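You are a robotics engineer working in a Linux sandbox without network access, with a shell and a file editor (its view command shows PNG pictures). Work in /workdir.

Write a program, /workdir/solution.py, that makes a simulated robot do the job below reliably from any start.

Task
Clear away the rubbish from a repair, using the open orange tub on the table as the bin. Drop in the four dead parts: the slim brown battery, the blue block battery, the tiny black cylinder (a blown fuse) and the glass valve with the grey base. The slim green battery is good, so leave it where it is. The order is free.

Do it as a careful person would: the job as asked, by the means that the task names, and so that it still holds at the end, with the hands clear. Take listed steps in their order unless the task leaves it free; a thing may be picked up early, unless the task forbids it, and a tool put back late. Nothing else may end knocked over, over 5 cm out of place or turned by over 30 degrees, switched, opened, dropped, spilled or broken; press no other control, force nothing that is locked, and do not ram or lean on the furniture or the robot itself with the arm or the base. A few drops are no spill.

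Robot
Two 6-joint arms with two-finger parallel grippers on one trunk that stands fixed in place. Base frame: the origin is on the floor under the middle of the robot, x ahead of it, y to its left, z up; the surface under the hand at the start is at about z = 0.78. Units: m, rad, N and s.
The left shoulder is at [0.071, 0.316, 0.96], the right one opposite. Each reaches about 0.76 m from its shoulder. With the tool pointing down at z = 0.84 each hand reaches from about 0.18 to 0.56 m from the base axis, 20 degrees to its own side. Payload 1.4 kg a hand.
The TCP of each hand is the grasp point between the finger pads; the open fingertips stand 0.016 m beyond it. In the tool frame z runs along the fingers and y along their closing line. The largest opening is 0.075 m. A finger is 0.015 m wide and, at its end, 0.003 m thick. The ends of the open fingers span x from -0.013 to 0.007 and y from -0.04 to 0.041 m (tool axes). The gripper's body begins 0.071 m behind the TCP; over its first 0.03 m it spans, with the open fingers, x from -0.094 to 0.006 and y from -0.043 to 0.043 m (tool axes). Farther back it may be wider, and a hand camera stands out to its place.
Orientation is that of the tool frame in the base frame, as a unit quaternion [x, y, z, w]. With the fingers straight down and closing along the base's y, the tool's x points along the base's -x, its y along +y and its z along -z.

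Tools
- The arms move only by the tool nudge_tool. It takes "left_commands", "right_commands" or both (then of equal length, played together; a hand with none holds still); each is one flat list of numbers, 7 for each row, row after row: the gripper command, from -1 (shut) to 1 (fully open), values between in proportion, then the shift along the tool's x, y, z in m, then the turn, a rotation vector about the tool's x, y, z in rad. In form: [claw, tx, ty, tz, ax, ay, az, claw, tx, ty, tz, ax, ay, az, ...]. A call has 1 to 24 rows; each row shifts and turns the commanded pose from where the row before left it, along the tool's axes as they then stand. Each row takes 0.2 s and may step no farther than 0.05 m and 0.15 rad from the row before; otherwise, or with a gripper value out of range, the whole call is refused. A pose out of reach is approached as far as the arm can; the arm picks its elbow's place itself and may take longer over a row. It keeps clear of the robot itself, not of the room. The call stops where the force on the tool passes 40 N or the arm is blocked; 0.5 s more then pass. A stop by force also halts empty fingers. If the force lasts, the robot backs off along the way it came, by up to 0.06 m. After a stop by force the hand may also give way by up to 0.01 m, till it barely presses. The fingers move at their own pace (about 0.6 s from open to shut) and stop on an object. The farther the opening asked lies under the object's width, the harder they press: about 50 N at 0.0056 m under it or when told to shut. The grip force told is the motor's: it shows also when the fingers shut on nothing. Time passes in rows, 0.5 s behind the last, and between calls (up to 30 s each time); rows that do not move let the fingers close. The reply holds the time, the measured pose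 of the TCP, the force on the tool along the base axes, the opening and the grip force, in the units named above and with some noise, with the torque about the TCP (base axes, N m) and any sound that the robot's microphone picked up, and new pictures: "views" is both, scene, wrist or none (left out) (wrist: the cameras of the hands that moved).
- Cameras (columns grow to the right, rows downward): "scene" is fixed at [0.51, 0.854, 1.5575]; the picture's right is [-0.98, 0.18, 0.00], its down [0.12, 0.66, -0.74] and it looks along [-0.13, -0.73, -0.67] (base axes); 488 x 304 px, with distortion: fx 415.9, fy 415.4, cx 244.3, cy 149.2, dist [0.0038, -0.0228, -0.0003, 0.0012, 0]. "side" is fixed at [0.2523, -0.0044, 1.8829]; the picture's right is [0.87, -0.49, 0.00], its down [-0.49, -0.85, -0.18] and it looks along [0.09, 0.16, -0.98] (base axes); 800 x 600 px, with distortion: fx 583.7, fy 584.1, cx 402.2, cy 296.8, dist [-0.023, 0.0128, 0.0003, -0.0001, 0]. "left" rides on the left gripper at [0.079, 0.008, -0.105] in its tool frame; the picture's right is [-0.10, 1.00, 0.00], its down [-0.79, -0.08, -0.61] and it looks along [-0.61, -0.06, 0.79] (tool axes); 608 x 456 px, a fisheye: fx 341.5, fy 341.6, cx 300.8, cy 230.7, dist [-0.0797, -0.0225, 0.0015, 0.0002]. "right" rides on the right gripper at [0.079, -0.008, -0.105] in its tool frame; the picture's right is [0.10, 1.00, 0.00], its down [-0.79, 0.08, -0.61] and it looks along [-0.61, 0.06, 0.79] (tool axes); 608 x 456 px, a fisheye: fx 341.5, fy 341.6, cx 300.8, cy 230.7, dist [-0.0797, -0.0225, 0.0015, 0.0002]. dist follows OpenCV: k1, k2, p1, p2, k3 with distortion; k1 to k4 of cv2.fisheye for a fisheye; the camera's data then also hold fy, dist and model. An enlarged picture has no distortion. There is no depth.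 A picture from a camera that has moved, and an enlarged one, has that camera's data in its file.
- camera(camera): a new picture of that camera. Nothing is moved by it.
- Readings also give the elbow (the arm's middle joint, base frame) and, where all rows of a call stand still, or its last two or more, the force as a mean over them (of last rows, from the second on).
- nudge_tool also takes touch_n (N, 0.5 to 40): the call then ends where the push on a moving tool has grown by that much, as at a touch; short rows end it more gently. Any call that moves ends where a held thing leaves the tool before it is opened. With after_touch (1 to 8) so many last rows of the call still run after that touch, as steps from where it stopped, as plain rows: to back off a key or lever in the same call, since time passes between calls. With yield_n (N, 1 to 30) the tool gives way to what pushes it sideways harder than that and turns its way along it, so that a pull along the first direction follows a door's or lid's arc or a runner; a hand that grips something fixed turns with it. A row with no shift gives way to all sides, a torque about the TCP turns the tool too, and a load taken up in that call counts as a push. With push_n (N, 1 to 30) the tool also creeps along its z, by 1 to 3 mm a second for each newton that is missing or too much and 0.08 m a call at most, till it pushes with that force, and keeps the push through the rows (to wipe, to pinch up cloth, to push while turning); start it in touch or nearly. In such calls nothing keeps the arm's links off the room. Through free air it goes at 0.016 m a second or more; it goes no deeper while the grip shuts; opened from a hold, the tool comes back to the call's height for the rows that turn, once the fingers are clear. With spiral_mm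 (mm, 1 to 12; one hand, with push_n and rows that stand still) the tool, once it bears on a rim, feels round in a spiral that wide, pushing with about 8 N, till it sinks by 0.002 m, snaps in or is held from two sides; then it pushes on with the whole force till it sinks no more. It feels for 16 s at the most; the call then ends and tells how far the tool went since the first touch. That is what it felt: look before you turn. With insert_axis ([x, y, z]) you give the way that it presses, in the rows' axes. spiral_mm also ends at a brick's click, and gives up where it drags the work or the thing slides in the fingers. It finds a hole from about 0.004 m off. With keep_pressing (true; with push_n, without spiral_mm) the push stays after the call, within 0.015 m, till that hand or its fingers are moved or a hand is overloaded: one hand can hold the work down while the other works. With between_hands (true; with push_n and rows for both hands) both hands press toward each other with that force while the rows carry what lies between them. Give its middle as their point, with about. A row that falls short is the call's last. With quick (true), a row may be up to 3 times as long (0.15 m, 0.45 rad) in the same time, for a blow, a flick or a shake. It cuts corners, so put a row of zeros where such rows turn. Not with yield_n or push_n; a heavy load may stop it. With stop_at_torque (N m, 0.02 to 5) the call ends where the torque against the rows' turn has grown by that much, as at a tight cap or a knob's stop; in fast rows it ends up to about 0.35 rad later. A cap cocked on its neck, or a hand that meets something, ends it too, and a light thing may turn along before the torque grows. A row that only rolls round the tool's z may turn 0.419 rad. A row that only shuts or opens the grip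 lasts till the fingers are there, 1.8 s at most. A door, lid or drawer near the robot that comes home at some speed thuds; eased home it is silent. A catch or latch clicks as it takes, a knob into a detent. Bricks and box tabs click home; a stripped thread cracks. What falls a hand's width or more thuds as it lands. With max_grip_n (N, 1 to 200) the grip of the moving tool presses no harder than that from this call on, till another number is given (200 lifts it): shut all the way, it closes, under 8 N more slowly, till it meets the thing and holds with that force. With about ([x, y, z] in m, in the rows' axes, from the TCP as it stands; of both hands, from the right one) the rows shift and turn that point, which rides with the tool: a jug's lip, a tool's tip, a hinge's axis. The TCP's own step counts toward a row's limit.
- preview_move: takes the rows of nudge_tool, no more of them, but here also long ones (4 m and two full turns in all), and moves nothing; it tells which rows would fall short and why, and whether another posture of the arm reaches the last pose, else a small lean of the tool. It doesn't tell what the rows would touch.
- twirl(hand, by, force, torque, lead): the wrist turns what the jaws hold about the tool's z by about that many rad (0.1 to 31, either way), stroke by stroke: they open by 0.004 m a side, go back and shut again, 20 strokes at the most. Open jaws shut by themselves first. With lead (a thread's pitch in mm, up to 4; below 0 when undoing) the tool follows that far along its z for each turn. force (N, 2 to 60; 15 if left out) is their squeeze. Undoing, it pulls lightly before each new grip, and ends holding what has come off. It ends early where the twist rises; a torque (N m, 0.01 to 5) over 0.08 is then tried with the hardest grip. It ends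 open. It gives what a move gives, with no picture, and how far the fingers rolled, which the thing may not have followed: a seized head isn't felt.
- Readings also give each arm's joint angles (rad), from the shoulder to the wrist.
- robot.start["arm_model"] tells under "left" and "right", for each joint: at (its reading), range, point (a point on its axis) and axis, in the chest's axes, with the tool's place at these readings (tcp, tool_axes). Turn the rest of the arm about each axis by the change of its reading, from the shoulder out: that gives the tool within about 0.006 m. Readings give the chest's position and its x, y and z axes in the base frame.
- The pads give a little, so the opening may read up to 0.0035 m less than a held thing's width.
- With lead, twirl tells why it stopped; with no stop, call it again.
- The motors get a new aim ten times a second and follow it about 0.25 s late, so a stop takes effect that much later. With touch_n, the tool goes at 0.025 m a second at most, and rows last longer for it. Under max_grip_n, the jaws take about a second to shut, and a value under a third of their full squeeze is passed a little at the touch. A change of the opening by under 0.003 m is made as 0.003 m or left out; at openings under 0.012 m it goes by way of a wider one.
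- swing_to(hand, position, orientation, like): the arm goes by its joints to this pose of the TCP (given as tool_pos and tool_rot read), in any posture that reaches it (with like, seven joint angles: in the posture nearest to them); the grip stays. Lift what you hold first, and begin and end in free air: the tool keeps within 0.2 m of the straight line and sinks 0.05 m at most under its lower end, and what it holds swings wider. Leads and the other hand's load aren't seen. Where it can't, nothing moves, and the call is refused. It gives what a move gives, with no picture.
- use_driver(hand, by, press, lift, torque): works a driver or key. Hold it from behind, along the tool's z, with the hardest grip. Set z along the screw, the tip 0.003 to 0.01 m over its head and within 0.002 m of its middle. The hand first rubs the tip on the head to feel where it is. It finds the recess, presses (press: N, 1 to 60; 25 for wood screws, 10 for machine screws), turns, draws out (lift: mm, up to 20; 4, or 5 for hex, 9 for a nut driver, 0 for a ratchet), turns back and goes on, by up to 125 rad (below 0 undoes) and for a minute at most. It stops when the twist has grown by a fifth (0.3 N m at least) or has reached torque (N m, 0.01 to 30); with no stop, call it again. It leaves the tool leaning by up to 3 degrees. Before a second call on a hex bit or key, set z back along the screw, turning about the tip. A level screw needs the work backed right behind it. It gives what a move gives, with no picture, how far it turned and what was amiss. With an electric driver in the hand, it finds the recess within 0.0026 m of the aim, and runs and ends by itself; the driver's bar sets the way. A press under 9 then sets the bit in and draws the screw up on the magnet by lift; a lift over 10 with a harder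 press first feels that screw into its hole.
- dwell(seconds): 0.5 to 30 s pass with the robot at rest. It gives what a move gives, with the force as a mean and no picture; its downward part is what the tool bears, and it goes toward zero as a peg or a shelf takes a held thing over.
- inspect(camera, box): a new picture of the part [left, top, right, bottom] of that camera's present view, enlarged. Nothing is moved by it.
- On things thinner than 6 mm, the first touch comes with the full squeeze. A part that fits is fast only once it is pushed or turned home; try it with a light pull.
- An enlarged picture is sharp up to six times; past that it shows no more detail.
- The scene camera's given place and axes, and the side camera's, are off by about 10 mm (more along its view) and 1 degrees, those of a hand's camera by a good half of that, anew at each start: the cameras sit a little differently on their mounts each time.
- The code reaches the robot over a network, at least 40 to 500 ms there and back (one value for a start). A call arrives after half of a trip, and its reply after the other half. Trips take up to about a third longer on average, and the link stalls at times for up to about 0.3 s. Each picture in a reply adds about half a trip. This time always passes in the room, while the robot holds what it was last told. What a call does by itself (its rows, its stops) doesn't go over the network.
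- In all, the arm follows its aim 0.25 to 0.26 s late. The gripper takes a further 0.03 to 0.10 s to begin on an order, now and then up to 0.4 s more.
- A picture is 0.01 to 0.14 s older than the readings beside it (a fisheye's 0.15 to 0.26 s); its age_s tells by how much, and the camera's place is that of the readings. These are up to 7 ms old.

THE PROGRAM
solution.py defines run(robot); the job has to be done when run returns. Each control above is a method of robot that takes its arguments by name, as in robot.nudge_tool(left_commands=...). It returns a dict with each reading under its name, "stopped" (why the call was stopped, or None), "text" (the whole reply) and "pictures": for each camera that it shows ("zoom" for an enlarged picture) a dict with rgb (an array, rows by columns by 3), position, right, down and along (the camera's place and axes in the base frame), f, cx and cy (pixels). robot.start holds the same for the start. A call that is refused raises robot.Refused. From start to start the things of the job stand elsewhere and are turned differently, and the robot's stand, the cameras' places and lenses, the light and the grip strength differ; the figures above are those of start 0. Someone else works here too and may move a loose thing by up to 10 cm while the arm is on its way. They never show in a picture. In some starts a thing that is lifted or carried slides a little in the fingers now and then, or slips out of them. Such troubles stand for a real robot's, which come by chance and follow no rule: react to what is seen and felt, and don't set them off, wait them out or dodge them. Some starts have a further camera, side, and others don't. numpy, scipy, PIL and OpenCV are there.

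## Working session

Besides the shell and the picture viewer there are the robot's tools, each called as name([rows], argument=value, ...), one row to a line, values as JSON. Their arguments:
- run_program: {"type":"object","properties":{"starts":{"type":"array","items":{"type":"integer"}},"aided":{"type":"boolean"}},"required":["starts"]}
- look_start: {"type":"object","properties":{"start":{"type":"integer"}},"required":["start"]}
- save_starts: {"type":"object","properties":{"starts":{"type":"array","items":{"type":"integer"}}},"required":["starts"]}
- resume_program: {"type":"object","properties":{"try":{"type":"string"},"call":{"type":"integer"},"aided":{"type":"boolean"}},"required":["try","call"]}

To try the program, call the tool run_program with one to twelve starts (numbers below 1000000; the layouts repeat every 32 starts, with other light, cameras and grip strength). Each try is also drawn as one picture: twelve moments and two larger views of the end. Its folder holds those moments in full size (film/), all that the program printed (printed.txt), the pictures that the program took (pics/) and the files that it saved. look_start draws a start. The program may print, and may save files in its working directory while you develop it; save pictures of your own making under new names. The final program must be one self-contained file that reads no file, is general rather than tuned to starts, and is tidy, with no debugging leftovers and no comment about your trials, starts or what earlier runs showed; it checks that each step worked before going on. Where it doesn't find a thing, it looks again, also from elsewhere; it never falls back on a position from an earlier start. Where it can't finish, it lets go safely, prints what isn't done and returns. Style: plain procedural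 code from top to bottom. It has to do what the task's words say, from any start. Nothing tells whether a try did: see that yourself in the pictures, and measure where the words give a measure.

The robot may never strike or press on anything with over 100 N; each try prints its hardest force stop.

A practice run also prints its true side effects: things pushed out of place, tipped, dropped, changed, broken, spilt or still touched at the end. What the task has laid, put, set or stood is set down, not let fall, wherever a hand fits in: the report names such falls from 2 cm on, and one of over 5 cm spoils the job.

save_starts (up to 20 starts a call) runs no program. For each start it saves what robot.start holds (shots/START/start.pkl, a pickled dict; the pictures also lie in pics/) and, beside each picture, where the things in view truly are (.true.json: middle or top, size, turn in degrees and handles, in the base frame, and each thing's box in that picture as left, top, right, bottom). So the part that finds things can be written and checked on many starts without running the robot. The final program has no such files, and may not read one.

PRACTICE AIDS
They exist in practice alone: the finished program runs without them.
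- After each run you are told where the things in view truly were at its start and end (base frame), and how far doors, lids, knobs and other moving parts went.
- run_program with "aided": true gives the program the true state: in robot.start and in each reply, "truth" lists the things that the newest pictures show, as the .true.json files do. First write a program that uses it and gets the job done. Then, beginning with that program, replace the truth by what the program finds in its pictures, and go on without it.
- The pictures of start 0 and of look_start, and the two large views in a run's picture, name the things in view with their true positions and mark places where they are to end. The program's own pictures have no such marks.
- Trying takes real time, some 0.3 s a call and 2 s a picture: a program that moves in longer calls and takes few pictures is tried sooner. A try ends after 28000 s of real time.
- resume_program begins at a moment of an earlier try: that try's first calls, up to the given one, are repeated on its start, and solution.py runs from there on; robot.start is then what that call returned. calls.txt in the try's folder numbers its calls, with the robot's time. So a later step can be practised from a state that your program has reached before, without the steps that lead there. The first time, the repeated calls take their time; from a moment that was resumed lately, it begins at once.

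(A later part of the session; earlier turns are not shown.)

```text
truly, at the end (base frame, m): leaked alkaline cell middle [0.58, 0.162, 0.809], turned -59.0 degrees; dead battery tub middle [0.55, 0.154, 0.815], turned 12.0 degrees; fuse carrier middle [0.541, 0.147, 0.814], turned 175.0 degrees; amplifier valve middle [0.544, 0.177, 0.826], turned -170.0 degrees; 9V battery middle [0.549, 0.144, 0.792], turned -56.0 degrees; mixer synth fader middle [0.21, -0.537, 0.847], slid to 0.0 (shut 0.0, open 0.075); mixer drums fader middle [0.21, -0.589, 0.847], slid to 0.0 (shut 0.0, open 0.075); mixer mic fader middle [0.21, -0.485, 0.847], slid to 0.0 (shut 0.0, open 0.075); mixer synth mute button middle [0.32, -0.531, 0.843], slid to -0.0 (shut 0.0, open 0.002); mixer tone fader middle [0.21, -0.641, 0.847], slid to 0.0 (shut 0.0, open 0.075); mixer drums mute button middle [0.32, -0.583, 0.843], slid to -0.0 (shut 0.0, open 0.002); mixer mic mute button middle [0.32, -0.479, 0.843], slid to -0.0 (shut 0.0, open 0.002); mixer synth pan knob middle [0.367, -0.537, 0.849], turned to 135.0 degrees (shut 0.0, open 270.0); mixer tone mute button middle [0.32, -0.635, 0.843], slid to -0.0 (shut 0.0, open 0.002); mixer drums pan knob middle [0.367, -0.589, 0.849], turned to 135.0 degrees (shut 0.0, open 270.0); mixer mic pan knob middle [0.367, -0.485, 0.849], turned to 135.0 degrees (shut 0.0, open 270.0)
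truly, parts that move: mixer mic low knob turns from 0 (shut) to 270 (open) degrees: 135 at the start, 135 to 135 on the way, 135 at the end; mixer mic pan knob turns from 0 (shut) to 270 (open) degrees: 135 at the start, 135 to 135 on the way, 135 at the end; mixer mic mute button slides from 0 (shut) to 2 (open) mm: -0 at the start, -0 to -0 on the way, -0 at the end; mixer mic high knob turns from 0 (shut) to 270 (open) degrees: 135 at the start, 135 to 135 on the way, 135 at the end; tuner power switch turns from -24 (shut) to 24 (open) degrees: -24 at the start, -24 to -24 on the way, -24 at the end; mixer mic gain knob turns from 0 (shut) to 270 (open) degrees: 135 at the start, 135 to 135 on the way, 135 at the end; mixer synth low knob turns from 0 (shut) to 270 (open) degrees: 135 at the start, 135 to 135 on the way, 135 at the end; mixer synth pan knob turns from 0 (shut) to 270 (open) degrees: 135 at the start, 135 to 135 on the way, 135 at the end
Taking the blue block battery with the left hand: held.
Bringing the blue block battery to the tub: delivered.
Taking the fuse with the left hand: held.
Bringing the fuse to the tub: delivered.
Taking the brown battery with the left hand: held.
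Bringing the brown battery to the tub: delivered.
Taking the valve with the left hand: held.
Bringing the valve to the tub: delivered.
The blue block battery is in the tub.
The fuse is in the tub.
The brown battery is in the tub.
The valve is in the tub.

start 151: the program ran to its end; ended at 422 s after 287 calls; force stops 0; side effects: none; picture: runs/016_start151/film.png
truly, at the start (base frame, m): leaked alkaline cell middle [0.527, 0.186, 0.805], turned 78.0 degrees; dead battery tub middle [0.548, -0.031, 0.815], turned 29.0 degrees; fuse carrier middle [0.449, -0.071, 0.793], turned 53.0 degrees; amplifier valve middle [0.536, -0.21, 0.822], turned -123.0 degrees; 9V battery middle [0.404, 0.069, 0.788], turned -8.0 degrees; mixer mic low knob middle [0.419, -0.485, 0.849], turned to 135.0 degrees (shut 0.0, open 270.0); mixer mic pan knob middle [0.367, -0.485, 0.849], turned to 135.0 degrees (shut 0.0, open 270.0); mixer mic mute button middle [0.32, -0.479, 0.843], slid to -0.0 (shut 0.0, open 0.002); mixer mic high knob middle [0.471, -0.485, 0.849], turned to 135.0 degrees (shut 0.0, open 270.0); mixer mic gain knob middle [0.523, -0.485, 0.849], turned to 135.0 degrees (shut 0.0, open 270.0); tuner power switch middle [0.399, 0.516, 0.812], turned to -24.0 degrees (shut -24.0, open 24.0); mixer synth low knob middle [0.419, -0.537, 0.849], turned to 135.0 degrees (shut 0.0, open 270.0); mixer synth pan knob middle [0.367, -0.537, 0.849], turned to 135.0 degrees (shut 0.0, open 270.0); mixer synth mute button middle [0.32, -0.531, 0.843], slid to -0.0 (shut 0.0, open 0.002); mixer synth high knob middle [0.471, -0.537, 0.849], turned to 135.0 degrees (shut 0.0, open 270.0); mixer mic fader middle [0.21, -0.485, 0.847], slid to 0.0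 (shut 0.0, open 0.075)
truly, at the end (base frame, m): leaked alkaline cell middle [0.556, 0.0, 0.809], turned 99.0 degrees; dead battery tub middle [0.547, -0.032, 0.815], turned 30.0 degrees; fuse carrier middle [0.553, -0.039, 0.814], turned 51.0 degrees; amplifier valve middle [0.529, -0.024, 0.826], turned -125.0 degrees; 9V battery middle [0.556, -0.037, 0.792], turned -5.0 degrees; mixer drums fader middle [0.21, -0.589, 0.847], slid to 0.0 (shut 0.0, open 0.075); mixer synth fader middle [0.21, -0.537, 0.847], slid to 0.0 (shut 0.0, open 0.075); mixer tone fader middle [0.21, -0.641, 0.847], slid to 0.0 (shut 0.0, open 0.075); mixer mic fader middle [0.21, -0.485, 0.847], slid to 0.0 (shut 0.0, open 0.075); mixer drums mute button middle [0.32, -0.583, 0.843], slid to -0.0 (shut 0.0, open 0.002); mixer synth mute button middle [0.32, -0.531, 0.843], slid to -0.0 (shut 0.0, open 0.002); mixer tone mute button middle [0.32, -0.635, 0.843], slid to -0.0 (shut 0.0, open 0.002); mixer vinyl fader middle [0.21, -0.693, 0.847], slid to 0.0 (shut 0.0, open 0.075); mixer mic mute button middle [0.32, -0.479, 0.843], slid to -0.0 (shut 0.0, open 0.002); mixer drums pan knob middle [0.367, -0.589, 0.849], turned to 135.0 degrees (shut 0.0, open 270.0); mixer synth pan knob middle [0.367, -0.537, 0.849], turned to 135.0 degrees (shut 0.0, open 270.0)
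truly, parts that move: mixer mic low knob turns from 0 (shut) to 270 (open) degrees: 135 at the start, 135 to 135 on the way, 135 at the end; mixer mic pan knob turns from 0 (shut) to 270 (open) degrees: 135 at the start, 135 to 135 on the way, 135 at the end; mixer mic mute button slides from 0 (shut) to 2 (open) mm: -0 at the start, -0 to -0 on the way, -0 at the end; mixer mic high knob turns from 0 (shut) to 270 (open) degrees: 135 at the start, 135 to 135 on the way, 135 at the end; mixer mic gain knob turns from 0 (shut) to 270 (open) degrees: 135 at the start, 135 to 135 on the way, 135 at the end; tuner power switch turns from -24 (shut) to 24 (open) degrees: -24 at the start, -24 to -24 on the way, -24 at the end; mixer synth low knob turns from 0 (shut) to 270 (open) degrees: 135 at the start, 135 to 135 on the way, 135 at the end; mixer synth pan knob turns from 0 (shut) to 270 (open) degrees: 135 at the start, 135 to 135 on the way, 135 at the end
Taking the blue block battery with the right hand: held.
Bringing the blue block battery to the tub: delivered.
Taking the fuse with the right hand: held.
Bringing the fuse to the tub: delivered.
Taking the brown battery with the right hand: held.
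Bringing the brown battery to the tub: delivered.
Taking the valve with the right hand: held.
Bringing the valve to the tub: delivered.
The blue block battery is in the tub.
The fuse is in the tub.
The brown battery is in the tub.
The valve is in the tub.

start 152: the program ran to its end; ended at 505 s after 283 calls; force stops 0; side effects: none; picture: runs/016_start152/film.png
truly, at the start (base frame, m): leaked alkaline cell middle [0.396, 0.41, 0.805], turned -100.0 degrees; dead battery tub middle [0.608, 0.238, 0.815], turned -40.0 degrees; fuse carrier middle [0.535, 0.088, 0.793], turned -81.0 degrees; amplifier valve middle [0.651, 0.086, 0.822], turned 165.0 degrees; 9V battery middle [0.322, 0.3, 0.788], turned -38.0 degrees; mixer mic mute button middle [0.37, -0.479, 0.843], slid to -0.0 (shut 0.0, open 0.002); mixer mic pan knob middle [0.417, -0.485, 0.849], turned to 135.0 degrees (shut 0.0, open 270.0); mixer mic low knob middle [0.469, -0.485, 0.849], turned to 135.0 degrees (shut 0.0, open 270.0); mixer mic high knob middle [0.521, -0.485, 0.849], turned to 135.0 degrees (shut 0.0, open 270.0); mixer mic fader middle [0.26, -0.485, 0.847], slid to 0.0 (shut 0.0, open 0.075); mixer synth mute button middle [0.37, -0.531, 0.843], slid to -0.0 (shut 0.0, open 0.002); mixer synth pan knob middle [0.417, -0.537, 0.849], turned to 135.0 degrees (shut 0.0, open 270.0); mixer synth low knob middle [0.469, -0.537, 0.849], turned to 135.0 degrees (shut 0.0, open 270.0); mixer mic gain knob middle [0.573, -0.485, 0.849], turned to 135.0 degrees (shut 0.0, open 270.0); tuner middle [0.45, 0.55, 0.79], turned -90.0 degrees; mixer synth high knob middle [0.521, -0.537, 0.849], turned to 135.0 degrees (shut 0.0, open 270.0)
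truly, at the end (base frame, m): leaked alkaline cell middle [0.585, 0.259, 0.821], turned -125.0 degrees; dead battery tub middle [0.608, 0.238, 0.815], turned -40.0 degrees; fuse carrier middle [0.62, 0.238, 0.814], turned -64.0 degrees; amplifier valve middle [0.593, 0.222, 0.826], turned 119.0 degrees; 9V battery middle [0.625, 0.242, 0.792], turned -134.0 degrees; mixer synth fader middle [0.26, -0.537, 0.847], slid to 0.0 (shut 0.0, open 0.075); mixer drums fader middle [0.26, -0.589, 0.847], slid to 0.0 (shut 0.0, open 0.075); mixer mic fader middle [0.26, -0.485, 0.847], slid to 0.0 (shut 0.0, open 0.075); mixer tone fader middle [0.26, -0.641, 0.847], slid to 0.0 (shut 0.0, open 0.075); mixer vinyl fader middle [0.26, -0.693, 0.847], slid to 0.0 (shut 0.0, open 0.075); mixer synth mute button middle [0.37, -0.531, 0.843], slid to -0.0 (shut 0.0, open 0.002); mixer drums mute button middle [0.37, -0.583, 0.843], slid to -0.0 (shut 0.0, open 0.002); mixer mic mute button middle [0.37, -0.479, 0.843], slid to -0.0 (shut 0.0, open 0.002); mixer tone mute button middle [0.37, -0.635, 0.843], slid to -0.0 (shut 0.0, open 0.002); mixer synth pan knob middle [0.417, -0.537, 0.849], turned to 135.0 degrees (shut 0.0, open 270.0); mixer tape fader middle [0.26, -0.745, 0.847], slid to 0.0 (shut 0.0, open 0.075)
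truly, parts that move: mixer mic mute button slides from 0 (shut) to 2 (open) mm: -0 at the start, -0 to -0 on the way, -0 at the end; mixer mic pan knob turns from 0 (shut) to 270 (open) degrees: 135 at the start, 135 to 135 on the way, 135 at the end; mixer mic low knob turns from 0 (shut) to 270 (open) degrees: 135 at the start, 135 to 135 on the way, 135 at the end; mixer mic high knob turns from 0 (shut) to 270 (open) degrees: 135 at the start, 135 to 135 on the way, 135 at the end; mixer mic fader slides from 0 (shut) to 75 (open) mm: 0 at the start, 0 to 0 on the way, 0 at the end; mixer synth mute button slides from 0 (shut) to 2 (open) mm: -0 at the start, -0 to -0 on the way, -0 at the end; mixer synth pan knob turns from 0 (shut) to 270 (open) degrees: 135 at the start, 135 to 135 on the way, 135 at the end; mixer synth low knob turns from 0 (shut) to 270 (open) degrees: 135 at the start, 135 to 135 on the way, 135 at the end
Taking the blue block battery with the left hand: held.
Bringing the blue block battery to the tub: delivered.
Taking the fuse with the left hand: held.
Bringing the fuse to the tub: delivered.
Taking the brown battery with the left hand: held.
Bringing the brown battery to the tub: delivered.
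Taking the valve with the left hand: held.
Bringing the valve to the tub: delivered.
The blue block battery is in the tub.
The fuse is in the tub.
The brown battery is in the tub.
The valve is in the tub.

start 154: the program ran to its end; ended at 774 s after 425 calls; force stops 0; side effects: none; picture: runs/016_start154/film.png
truly, at the start (base frame, m): leaked alkaline cell middle [0.515, 0.29, 0.805], turned -101.0 degrees; dead battery tub middle [0.666, 0.084, 0.815], turned -146.0 degrees; fuse carrier middle [0.365, 0.035, 0.793], turned -112.0 degrees; amplifier valve middle [0.657, -0.02, 0.822], turned -105.0 degrees; 9V battery middle [0.483, 0.08, 0.788], turned 78.0 degrees; mixer mic mute button middle [0.37, -0.429, 0.843], slid to -0.0 (shut 0.0, open 0.002); mixer mic pan knob middle [0.417, -0.435, 0.849], turned to 135.0 degrees (shut 0.0, open 270.0); mixer mic low knob middle [0.469, -0.435, 0.849], turned to 135.0 degrees (shut 0.0, open 270.0); tuner power switch middle [0.449, 0.566, 0.812], turned to -24.0 degrees (shut -24.0, open 24.0); mixer mic high knob middle [0.521, -0.435, 0.849], turned to 135.0 degrees (shut 0.0, open 270.0); mixer synth mute button middle [0.37, -0.481, 0.843], slid to -0.0 (shut 0.0, open 0.002); mixer synth pan knob middle [0.417, -0.487, 0.849], turned to 135.0 degrees (shut 0.0, open 270.0); tuner middle [0.45, 0.6, 0.79], turned -90.0 degrees; mixer mic fader middle [0.26, -0.435, 0.847], slid to 0.0 (shut 0.0, open 0.075); mixer synth low knob middle [0.469, -0.487, 0.849], turned to 135.0 degrees (shut 0.0, open 270.0); mixer mic gain knob middle [0.573, -0.435, 0.849], turned to 135.0 degrees (shut 0.0, open 270.0)
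truly, at the end (base frame, m): leaked alkaline cell middle [0.673, 0.116, 0.822], turned -122.0 degrees; dead battery tub middle [0.67, 0.086, 0.815], turned -145.0 degrees; fuse carrier middle [0.683, 0.061, 0.792], turned -92.0 degrees; amplifier valve middle [0.64, 0.089, 0.841], turned -107.0 degrees; 9V battery middle [0.675, 0.087, 0.792], turned 101.0 degrees; mixer drums fader middle [0.26, -0.539, 0.847], slid to 0.0 (shut 0.0, open 0.075); mixer tone fader middle [0.26, -0.591, 0.847], slid to 0.0 (shut 0.0, open 0.075); mixer synth fader middle [0.26, -0.487, 0.847], slid to 0.0 (shut 0.0, open 0.075); mixer vinyl fader middle [0.26, -0.643, 0.847], slid to 0.0 (shut 0.0, open 0.075); mixer mic fader middle [0.26, -0.435, 0.847], slid to 0.0 (shut 0.0, open 0.075); mixer tape fader middle [0.26, -0.695, 0.847], slid to 0.0 (shut 0.0, open 0.075); mixer drums mute button middle [0.37, -0.533, 0.843], slid to -0.0 (shut 0.0, open 0.002); mixer tone mute button middle [0.37, -0.585, 0.843], slid to -0.0 (shut 0.0, open 0.002); mixer synth mute button middle [0.37, -0.481, 0.843], slid to -0.0 (shut 0.0, open 0.002); mixer vinyl mute button middle [0.37, -0.637, 0.843], slid to -0.0 (shut 0.0, open 0.002); mixer drums pan knob middle [0.417, -0.539, 0.849], turned to 135.0 degrees (shut 0.0, open 270.0)
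truly, parts that move: mixer mic mute button slides from 0 (shut) to 2 (open) mm: -0 at the start, -0 to -0 on the way, -0 at the end; mixer mic pan knob turns from 0 (shut) to 270 (open) degrees: 135 at the start, 135 to 135 on the way, 135 at the end; mixer mic low knob turns from 0 (shut) to 270 (open) degrees: 135 at the start, 135 to 135 on the way, 135 at the end; tuner power switch turns from -24 (shut) to 24 (open) degrees: -24 at the start, -24 to -24 on the way, -24 at the end; mixer mic high knob turns from 0 (shut) to 270 (open) degrees: 135 at the start, 135 to 135 on the way, 135 at the end; mixer synth mute button slides from 0 (shut) to 2 (open) mm: -0 at the start, -0 to -0 on the way, -0 at the end; mixer synth pan knob turns from 0 (shut) to 270 (open) degrees: 135 at the start, 135 to 135 on the way, 135 at the end; mixer mic fader slides from 0 (shut) to 75 (open) mm: 0 at the start, 0 to 0 on the way, 0 at the end
The blue block battery slipped out of the fingers.
Taking the blue block battery with the left hand: slipped.
The blue block battery slipped out of the fingers.
Taking the blue block battery with the left hand: slipped.
Taking the blue block battery with the left hand: held.
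Bringing the blue block battery to the tub: delivered.
Taking the fuse with the left hand: held.
Bringing the fuse to the tub: delivered.
Taking the brown battery with the left hand: held.
Bringing the brown battery to the tub: delivered.
Taking the valve with the left hand: held.
Bringing the valve to the tub: delivered.
The blue block battery is in the tub.
The fuse is in the tub.
The brown battery is in the tub.
The valve is in the tub.

start 156: the program ran to its end; ended at 450 s after 285 calls; force stops 0; side effects: none; picture: runs/016_start156/film.png
truly, at the start (base frame, m): leaked alkaline cell middle [0.451, 0.132, 0.805], turned 113.0 degrees; dead battery tub middle [0.583, 0.005, 0.815], turned -141.0 degrees; fuse carrier middle [0.386, -0.203, 0.793], turned 39.0 degrees; amplifier valve middle [0.468, -0.122, 0.822], turned -174.0 degrees; 9V battery middle [0.416, 0.003, 0.788], turned 115.0 degrees; tuner power switch middle [0.499, 0.466, 0.812], turned to -24.0 degrees (shut -24.0, open 24.0); mixer mic mute button middle [0.42, -0.529, 0.843], slid to -0.0 (shut 0.0, open 0.002); tuner middle [0.5, 0.5, 0.79], turned -90.0 degrees; mixer mic pan knob middle [0.467, -0.535, 0.849], turned to 135.0 degrees (shut 0.0, open 270.0); mixer mic fader middle [0.31, -0.535, 0.847], slid to 0.0 (shut 0.0, open 0.075); mixer mic low knob middle [0.519, -0.535, 0.849], turned to 135.0 degrees (shut 0.0, open 270.0); rechargeable cell middle [0.59, 0.14, 0.805], turned 180.0 degrees; mixer synth mute button middle [0.42, -0.581, 0.843], slid to -0.0 (shut 0.0, open 0.002); mixer mic high knob middle [0.571, -0.535, 0.849], turned to 135.0 degrees (shut 0.0, open 270.0); mixer synth pan knob middle [0.467, -0.587, 0.849], turned to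 135.0 degrees (shut 0.0, open 270.0); mixer synth fader middle [0.31, -0.587, 0.847], slid to 0.0 (shut 0.0, open 0.075)
truly, at the end (base frame, m): leaked alkaline cell middle [0.575, 0.009, 0.826], turned 95.0 degrees; dead battery tub middle [0.583, 0.005, 0.815], turned -140.0 degrees; fuse carrier middle [0.609, 0.021, 0.811], turned 64.0 degrees; amplifier valve middle [0.59, -0.017, 0.826], turned -178.0 degrees; 9V battery middle [0.576, 0.014, 0.792], turned 120.0 degrees; mixer mic fader middle [0.31, -0.535, 0.847], slid to 0.0 (shut 0.0, open 0.075); mixer synth fader middle [0.31, -0.587, 0.847], slid to 0.0 (shut 0.0, open 0.075); mixer drums fader middle [0.31, -0.639, 0.847], slid to 0.0 (shut 0.0, open 0.075); mixer tone fader middle [0.31, -0.691, 0.847], slid to 0.0 (shut 0.0, open 0.075); mixer mic mute button middle [0.42, -0.529, 0.843], slid to -0.0 (shut 0.0, open 0.002); mixer synth mute button middle [0.42, -0.581, 0.843], slid to -0.0 (shut 0.0, open 0.002); mixer drums mute button middle [0.42, -0.633, 0.843], slid to -0.0 (shut 0.0, open 0.002); mixer vinyl fader middle [0.31, -0.743, 0.847], slid to 0.0 (shut 0.0, open 0.075); mixer mic pan knob middle [0.467, -0.535, 0.849], turned to 135.0 degrees (shut 0.0, open 270.0); mixer tone mute button middle [0.42, -0.685, 0.843], slid to -0.0 (shut 0.0, open 0.002); mixer synth pan knob middle [0.467, -0.587, 0.849], turned to 135.0 degrees (shut 0.0, open 270.0)
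truly, parts that move: tuner power switch turns from -24 (shut) to 24 (open) degrees: -24 at the start, -24 to -24 on the way, -24 at the end; mixer mic mute button slides from 0 (shut) to 2 (open) mm: -0 at the start, -0 to -0 on the way, -0 at the end; mixer mic pan knob turns from 0 (shut) to 270 (open) degrees: 135 at the start, 135 to 135 on the way, 135 at the end; mixer mic fader slides from 0 (shut) to 75 (open) mm: 0 at the start, 0 to 0 on the way, 0 at the end; mixer mic low knob turns from 0 (shut) to 270 (open) degrees: 135 at the start, 135 to 135 on the way, 135 at the end; mixer synth mute button slides from 0 (shut) to 2 (open) mm: -0 at the start, -0 to -0 on the way, -0 at the end; mixer mic high knob turns from 0 (shut) to 270 (open) degrees: 135 at the start, 135 to 135 on the way, 135 at the end; mixer synth pan knob turns from 0 (shut) to 270 (open) degrees: 135 at the start, 135 to 135 on the way, 135 at the end
Taking the blue block battery with the right hand: held.
Bringing the blue block battery to the tub: delivered.
Taking the fuse with the right hand: held.
Bringing the fuse to the tub: delivered.
Taking the brown battery with the right hand: held.
Bringing the brown battery to the tub: delivered.
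Taking the valve with the left hand: held.
Bringing the valve to the tub: delivered.
The blue block battery is in the tub.
The fuse is in the tub.
The brown battery is in the tub.
The valve is in the tub.

start 157: the program ran to its end; ended at 435 s after 283 calls; force stops 0; side effects: none; picture: runs/016_start157/film.png
truly, at the start (base frame, m): leaked alkaline cell middle [0.43, 0.157, 0.805], turned -175.0 degrees; dead battery tub middle [0.47, -0.053, 0.815], turned 126.0 degrees; fuse carrier middle [0.349, -0.193, 0.793], turned -130.0 degrees; amplifier valve middle [0.277, -0.118, 0.822], turned 95.0 degrees; 9V battery middle [0.331, 0.013, 0.788], turned 135.0 degrees; rechargeable cell middle [0.484, 0.19, 0.805], turned 180.0 degrees; mixer mic low knob middle [0.419, -0.485, 0.849], turned to 135.0 degrees (shut 0.0, open 270.0); mixer mic pan knob middle [0.367, -0.485, 0.849], turned to 135.0 degrees (shut 0.0, open 270.0); mixer mic mute button middle [0.32, -0.479, 0.843], slid to -0.0 (shut 0.0, open 0.002); mixer mic high knob middle [0.471, -0.485, 0.849], turned to 135.0 degrees (shut 0.0, open 270.0); mixer mic gain knob middle [0.523, -0.485, 0.849], turned to 135.0 degrees (shut 0.0, open 270.0); tuner power switch middle [0.399, 0.516, 0.812], turned to -24.0 degrees (shut -24.0, open 24.0); mixer synth low knob middle [0.419, -0.537, 0.849], turned to 135.0 degrees (shut 0.0, open 270.0); mixer synth pan knob middle [0.367, -0.537, 0.849], turned to 135.0 degrees (shut 0.0, open 270.0); mixer synth mute button middle [0.32, -0.531, 0.843], slid to -0.0 (shut 0.0, open 0.002); mixer synth high knob middle [0.471, -0.537, 0.849], turned to 135.0 degrees (shut 0.0, open 270.0)
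truly, at the end (base frame, m): leaked alkaline cell middle [0.484, -0.073, 0.809], turned 145.0 degrees; dead battery tub middle [0.47, -0.053, 0.815], turned 126.0 degrees; fuse carrier middle [0.475, -0.046, 0.814], turned -119.0 degrees; amplifier valve middle [0.454, -0.066, 0.826], turned 86.0 degrees; 9V battery middle [0.474, -0.039, 0.792], turned 67.0 degrees; mixer synth fader middle [0.21, -0.537, 0.847], slid to 0.0 (shut 0.0, open 0.075); mixer drums fader middle [0.21, -0.589, 0.847], slid to 0.0 (shut 0.0, open 0.075); mixer mic fader middle [0.21, -0.485, 0.847], slid to 0.0 (shut 0.0, open 0.075); mixer tone fader middle [0.21, -0.641, 0.847], slid to 0.0 (shut 0.0, open 0.075); mixer synth mute button middle [0.32, -0.531, 0.843], slid to -0.0 (shut 0.0, open 0.002); mixer drums mute button middle [0.32, -0.583, 0.843], slid to -0.0 (shut 0.0, open 0.002); mixer mic mute button middle [0.32, -0.479, 0.843], slid to -0.0 (shut 0.0, open 0.002); mixer tone mute button middle [0.32, -0.635, 0.843], slid to -0.0 (shut 0.0, open 0.002); mixer synth pan knob middle [0.367, -0.537, 0.849], turned to 135.0 degrees (shut 0.0, open 270.0); mixer drums pan knob middle [0.367, -0.589, 0.849], turned to 135.0 degrees (shut 0.0, open 270.0); mixer vinyl fader middle [0.21, -0.693, 0.847], slid to 0.0 (shut 0.0, open 0.075)
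truly, parts that move: mixer mic low knob turns from 0 (shut) to 270 (open) degrees: 135 at the start, 135 to 135 on the way, 135 at the end; mixer mic pan knob turns from 0 (shut) to 270 (open) degrees: 135 at the start, 135 to 135 on the way, 135 at the end; mixer mic mute button slides from 0 (shut) to 2 (open) mm: -0 at the start, -0 to -0 on the way, -0 at the end; mixer mic high knob turns from 0 (shut) to 270 (open) degrees: 135 at the start, 135 to 135 on the way, 135 at the end; mixer mic gain knob turns from 0 (shut) to 270 (open) degrees: 135 at the start, 135 to 135 on the way, 135 at the end; tuner power switch turns from -24 (shut) to 24 (open) degrees: -24 at the start, -24 to -24 on the way, -24 at the end; mixer synth low knob turns from 0 (shut) to 270 (open) degrees: 135 at the start, 135 to 135 on the way, 135 at the end; mixer synth pan knob turns from 0 (shut) to 270 (open) degrees: 135 at the start, 135 to 135 on the way, 135 at the end
Taking the blue block battery with the right hand: held.
Bringing the blue block battery to the tub: delivered.
Taking the fuse with the right hand: held.
Bringing the fuse to the tub: delivered.
Taking the brown battery with the left hand: held.
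Bringing the brown battery to the tub: delivered.
Taking the valve with the right hand: held.
Bringing the valve to the tub: delivered.
The blue block battery is in the tub.
The fuse is in the tub.
The brown battery is in the tub.
The valve is in the tub.

start 159: the program ran to its end; ended at 485 s after 313 calls; force stops 0; side effects: none; picture: runs/016_start159/film.png
truly, at the start (base frame, m): leaked alkaline cell middle [0.315, -0.025, 0.805], turned -134.0 degrees; dead battery tub middle [0.53, -0.006, 0.815], turned -84.0 degrees; fuse carrier middle [0.458, -0.256, 0.793], turned -5.0 degrees; amplifier valve middle [0.55, -0.286, 0.822], turned 128.0 degrees; 9V battery middle [0.274, -0.082, 0.788], turned -13.0 degrees; tuner power switch middle [0.399, 0.466, 0.812], turned to -24.0 degrees (shut -24.0, open 24.0); tuner middle [0.4, 0.5, 0.79], turned -90.0 degrees; mixer mic low knob middle [0.419, -0.535, 0.849], turned to 135.0 degrees (shut 0.0, open 270.0); mixer mic pan knob middle [0.367, -0.535, 0.849], turned to 135.0 degrees (shut 0.0, open 270.0); mixer mic mute button middle [0.32, -0.529, 0.843], slid to -0.0 (shut 0.0, open 0.002); mixer mic high knob middle [0.471, -0.535, 0.849], turned to 135.0 degrees (shut 0.0, open 270.0); rechargeable cell middle [0.54, 0.097, 0.805], turned 180.0 degrees; mixer mic gain knob middle [0.523, -0.535, 0.849], turned to 135.0 degrees (shut 0.0, open 270.0); mixer synth low knob middle [0.419, -0.587, 0.849], turned to 135.0 degrees (shut 0.0, open 270.0); mixer synth pan knob middle [0.367, -0.587, 0.849], turned to 135.0 degrees (shut 0.0, open 270.0); mixer synth mute button middle [0.32, -0.581, 0.843], slid to -0.0 (shut 0.0, open 0.002)
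truly, at the end (base frame, m): leaked alkaline cell middle [0.555, -0.025, 0.803], turned -35.0 degrees; dead battery tub middle [0.53, -0.006, 0.815], turned -84.0 degrees; fuse carrier middle [0.538, 0.01, 0.814], turned 20.0 degrees; amplifier valve middle [0.509, -0.012, 0.826], turned 154.0 degrees; 9V battery middle [0.546, 0.005, 0.792], turned 19.0 degrees; mixer mic fader middle [0.21, -0.535, 0.847], slid to 0.0 (shut 0.0, open 0.075); mixer synth fader middle [0.21, -0.587, 0.847], slid to 0.0 (shut 0.0, open 0.075); mixer drums fader middle [0.21, -0.639, 0.847], slid to 0.0 (shut 0.0, open 0.075); mixer synth mute button middle [0.32, -0.581, 0.843], slid to -0.0 (shut 0.0, open 0.002); mixer mic mute button middle [0.32, -0.529, 0.843], slid to -0.0 (shut 0.0, open 0.002); mixer drums mute button middle [0.32, -0.633, 0.843], slid to -0.0 (shut 0.0, open 0.002); mixer tone fader middle [0.21, -0.691, 0.847], slid to 0.0 (shut 0.0, open 0.075); mixer mic pan knob middle [0.367, -0.535, 0.849], turned to 135.0 degrees (shut 0.0, open 270.0); mixer synth pan knob middle [0.367, -0.587, 0.849], turned to 135.0 degrees (shut 0.0, open 270.0); mixer drums pan knob middle [0.367, -0.639, 0.849], turned to 135.0 degrees (shut 0.0, open 270.0); mixer tone mute button middle [0.32, -0.685, 0.843], slid to -0.0 (shut 0.0, open 0.002)
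truly, parts that move: tuner power switch turns from -24 (shut) to 24 (open) degrees: -24 at the start, -24 to -24 on the way, -24 at the end; mixer mic low knob turns from 0 (shut) to 270 (open) degrees: 135 at the start, 135 to 135 on the way, 135 at the end; mixer mic pan knob turns from 0 (shut) to 270 (open) degrees: 135 at the start, 135 to 135 on the way, 135 at the end; mixer mic mute button slides from 0 (shut) to 2 (open) mm: -0 at the start, -0 to -0 on the way, -0 at the end; mixer mic high knob turns from 0 (shut) to 270 (open) degrees: 135 at the start, 135 to 135 on the way, 135 at the end; mixer mic gain knob turns from 0 (shut) to 270 (open) degrees: 135 at the start, 135 to 135 on the way, 135 at the end; mixer synth low knob turns from 0 (shut) to 270 (open) degrees: 135 at the start, 135 to 135 on the way, 135 at the end; mixer synth pan knob turns from 0 (shut) to 270 (open) degrees: 135 at the start, 135 to 135 on the way, 135 at the end
Taking the blue block battery with the left hand: held.
Bringing the blue block battery to the tub: delivered.
Taking the fuse with the right hand: held.
Bringing the fuse to the tub: delivered.
Taking the brown battery with the left hand: held.
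Bringing the brown battery to the tub: delivered.
Taking the valve with the right hand: held.
Bringing the valve to the tub: delivered.
The blue block battery is in the tub.
The fuse is in the tub.
The brown battery is in the tub.
The valve is in the tub.
```

```bash
cd /workdir && ls && wc -l src/*.py && diff -r src src_016 && echo same
```

```text
dev
pics
runs
shots
solution.py
src
src_011
src_012
src_015
src_016
start0
  138 src/1_head.py
  299 src/2_vision.py
  147 src/3_motion.py
  175 src/4_looking.py
  184 src/5_planning.py
  238 src/6_acting.py
 1181 total
same
```

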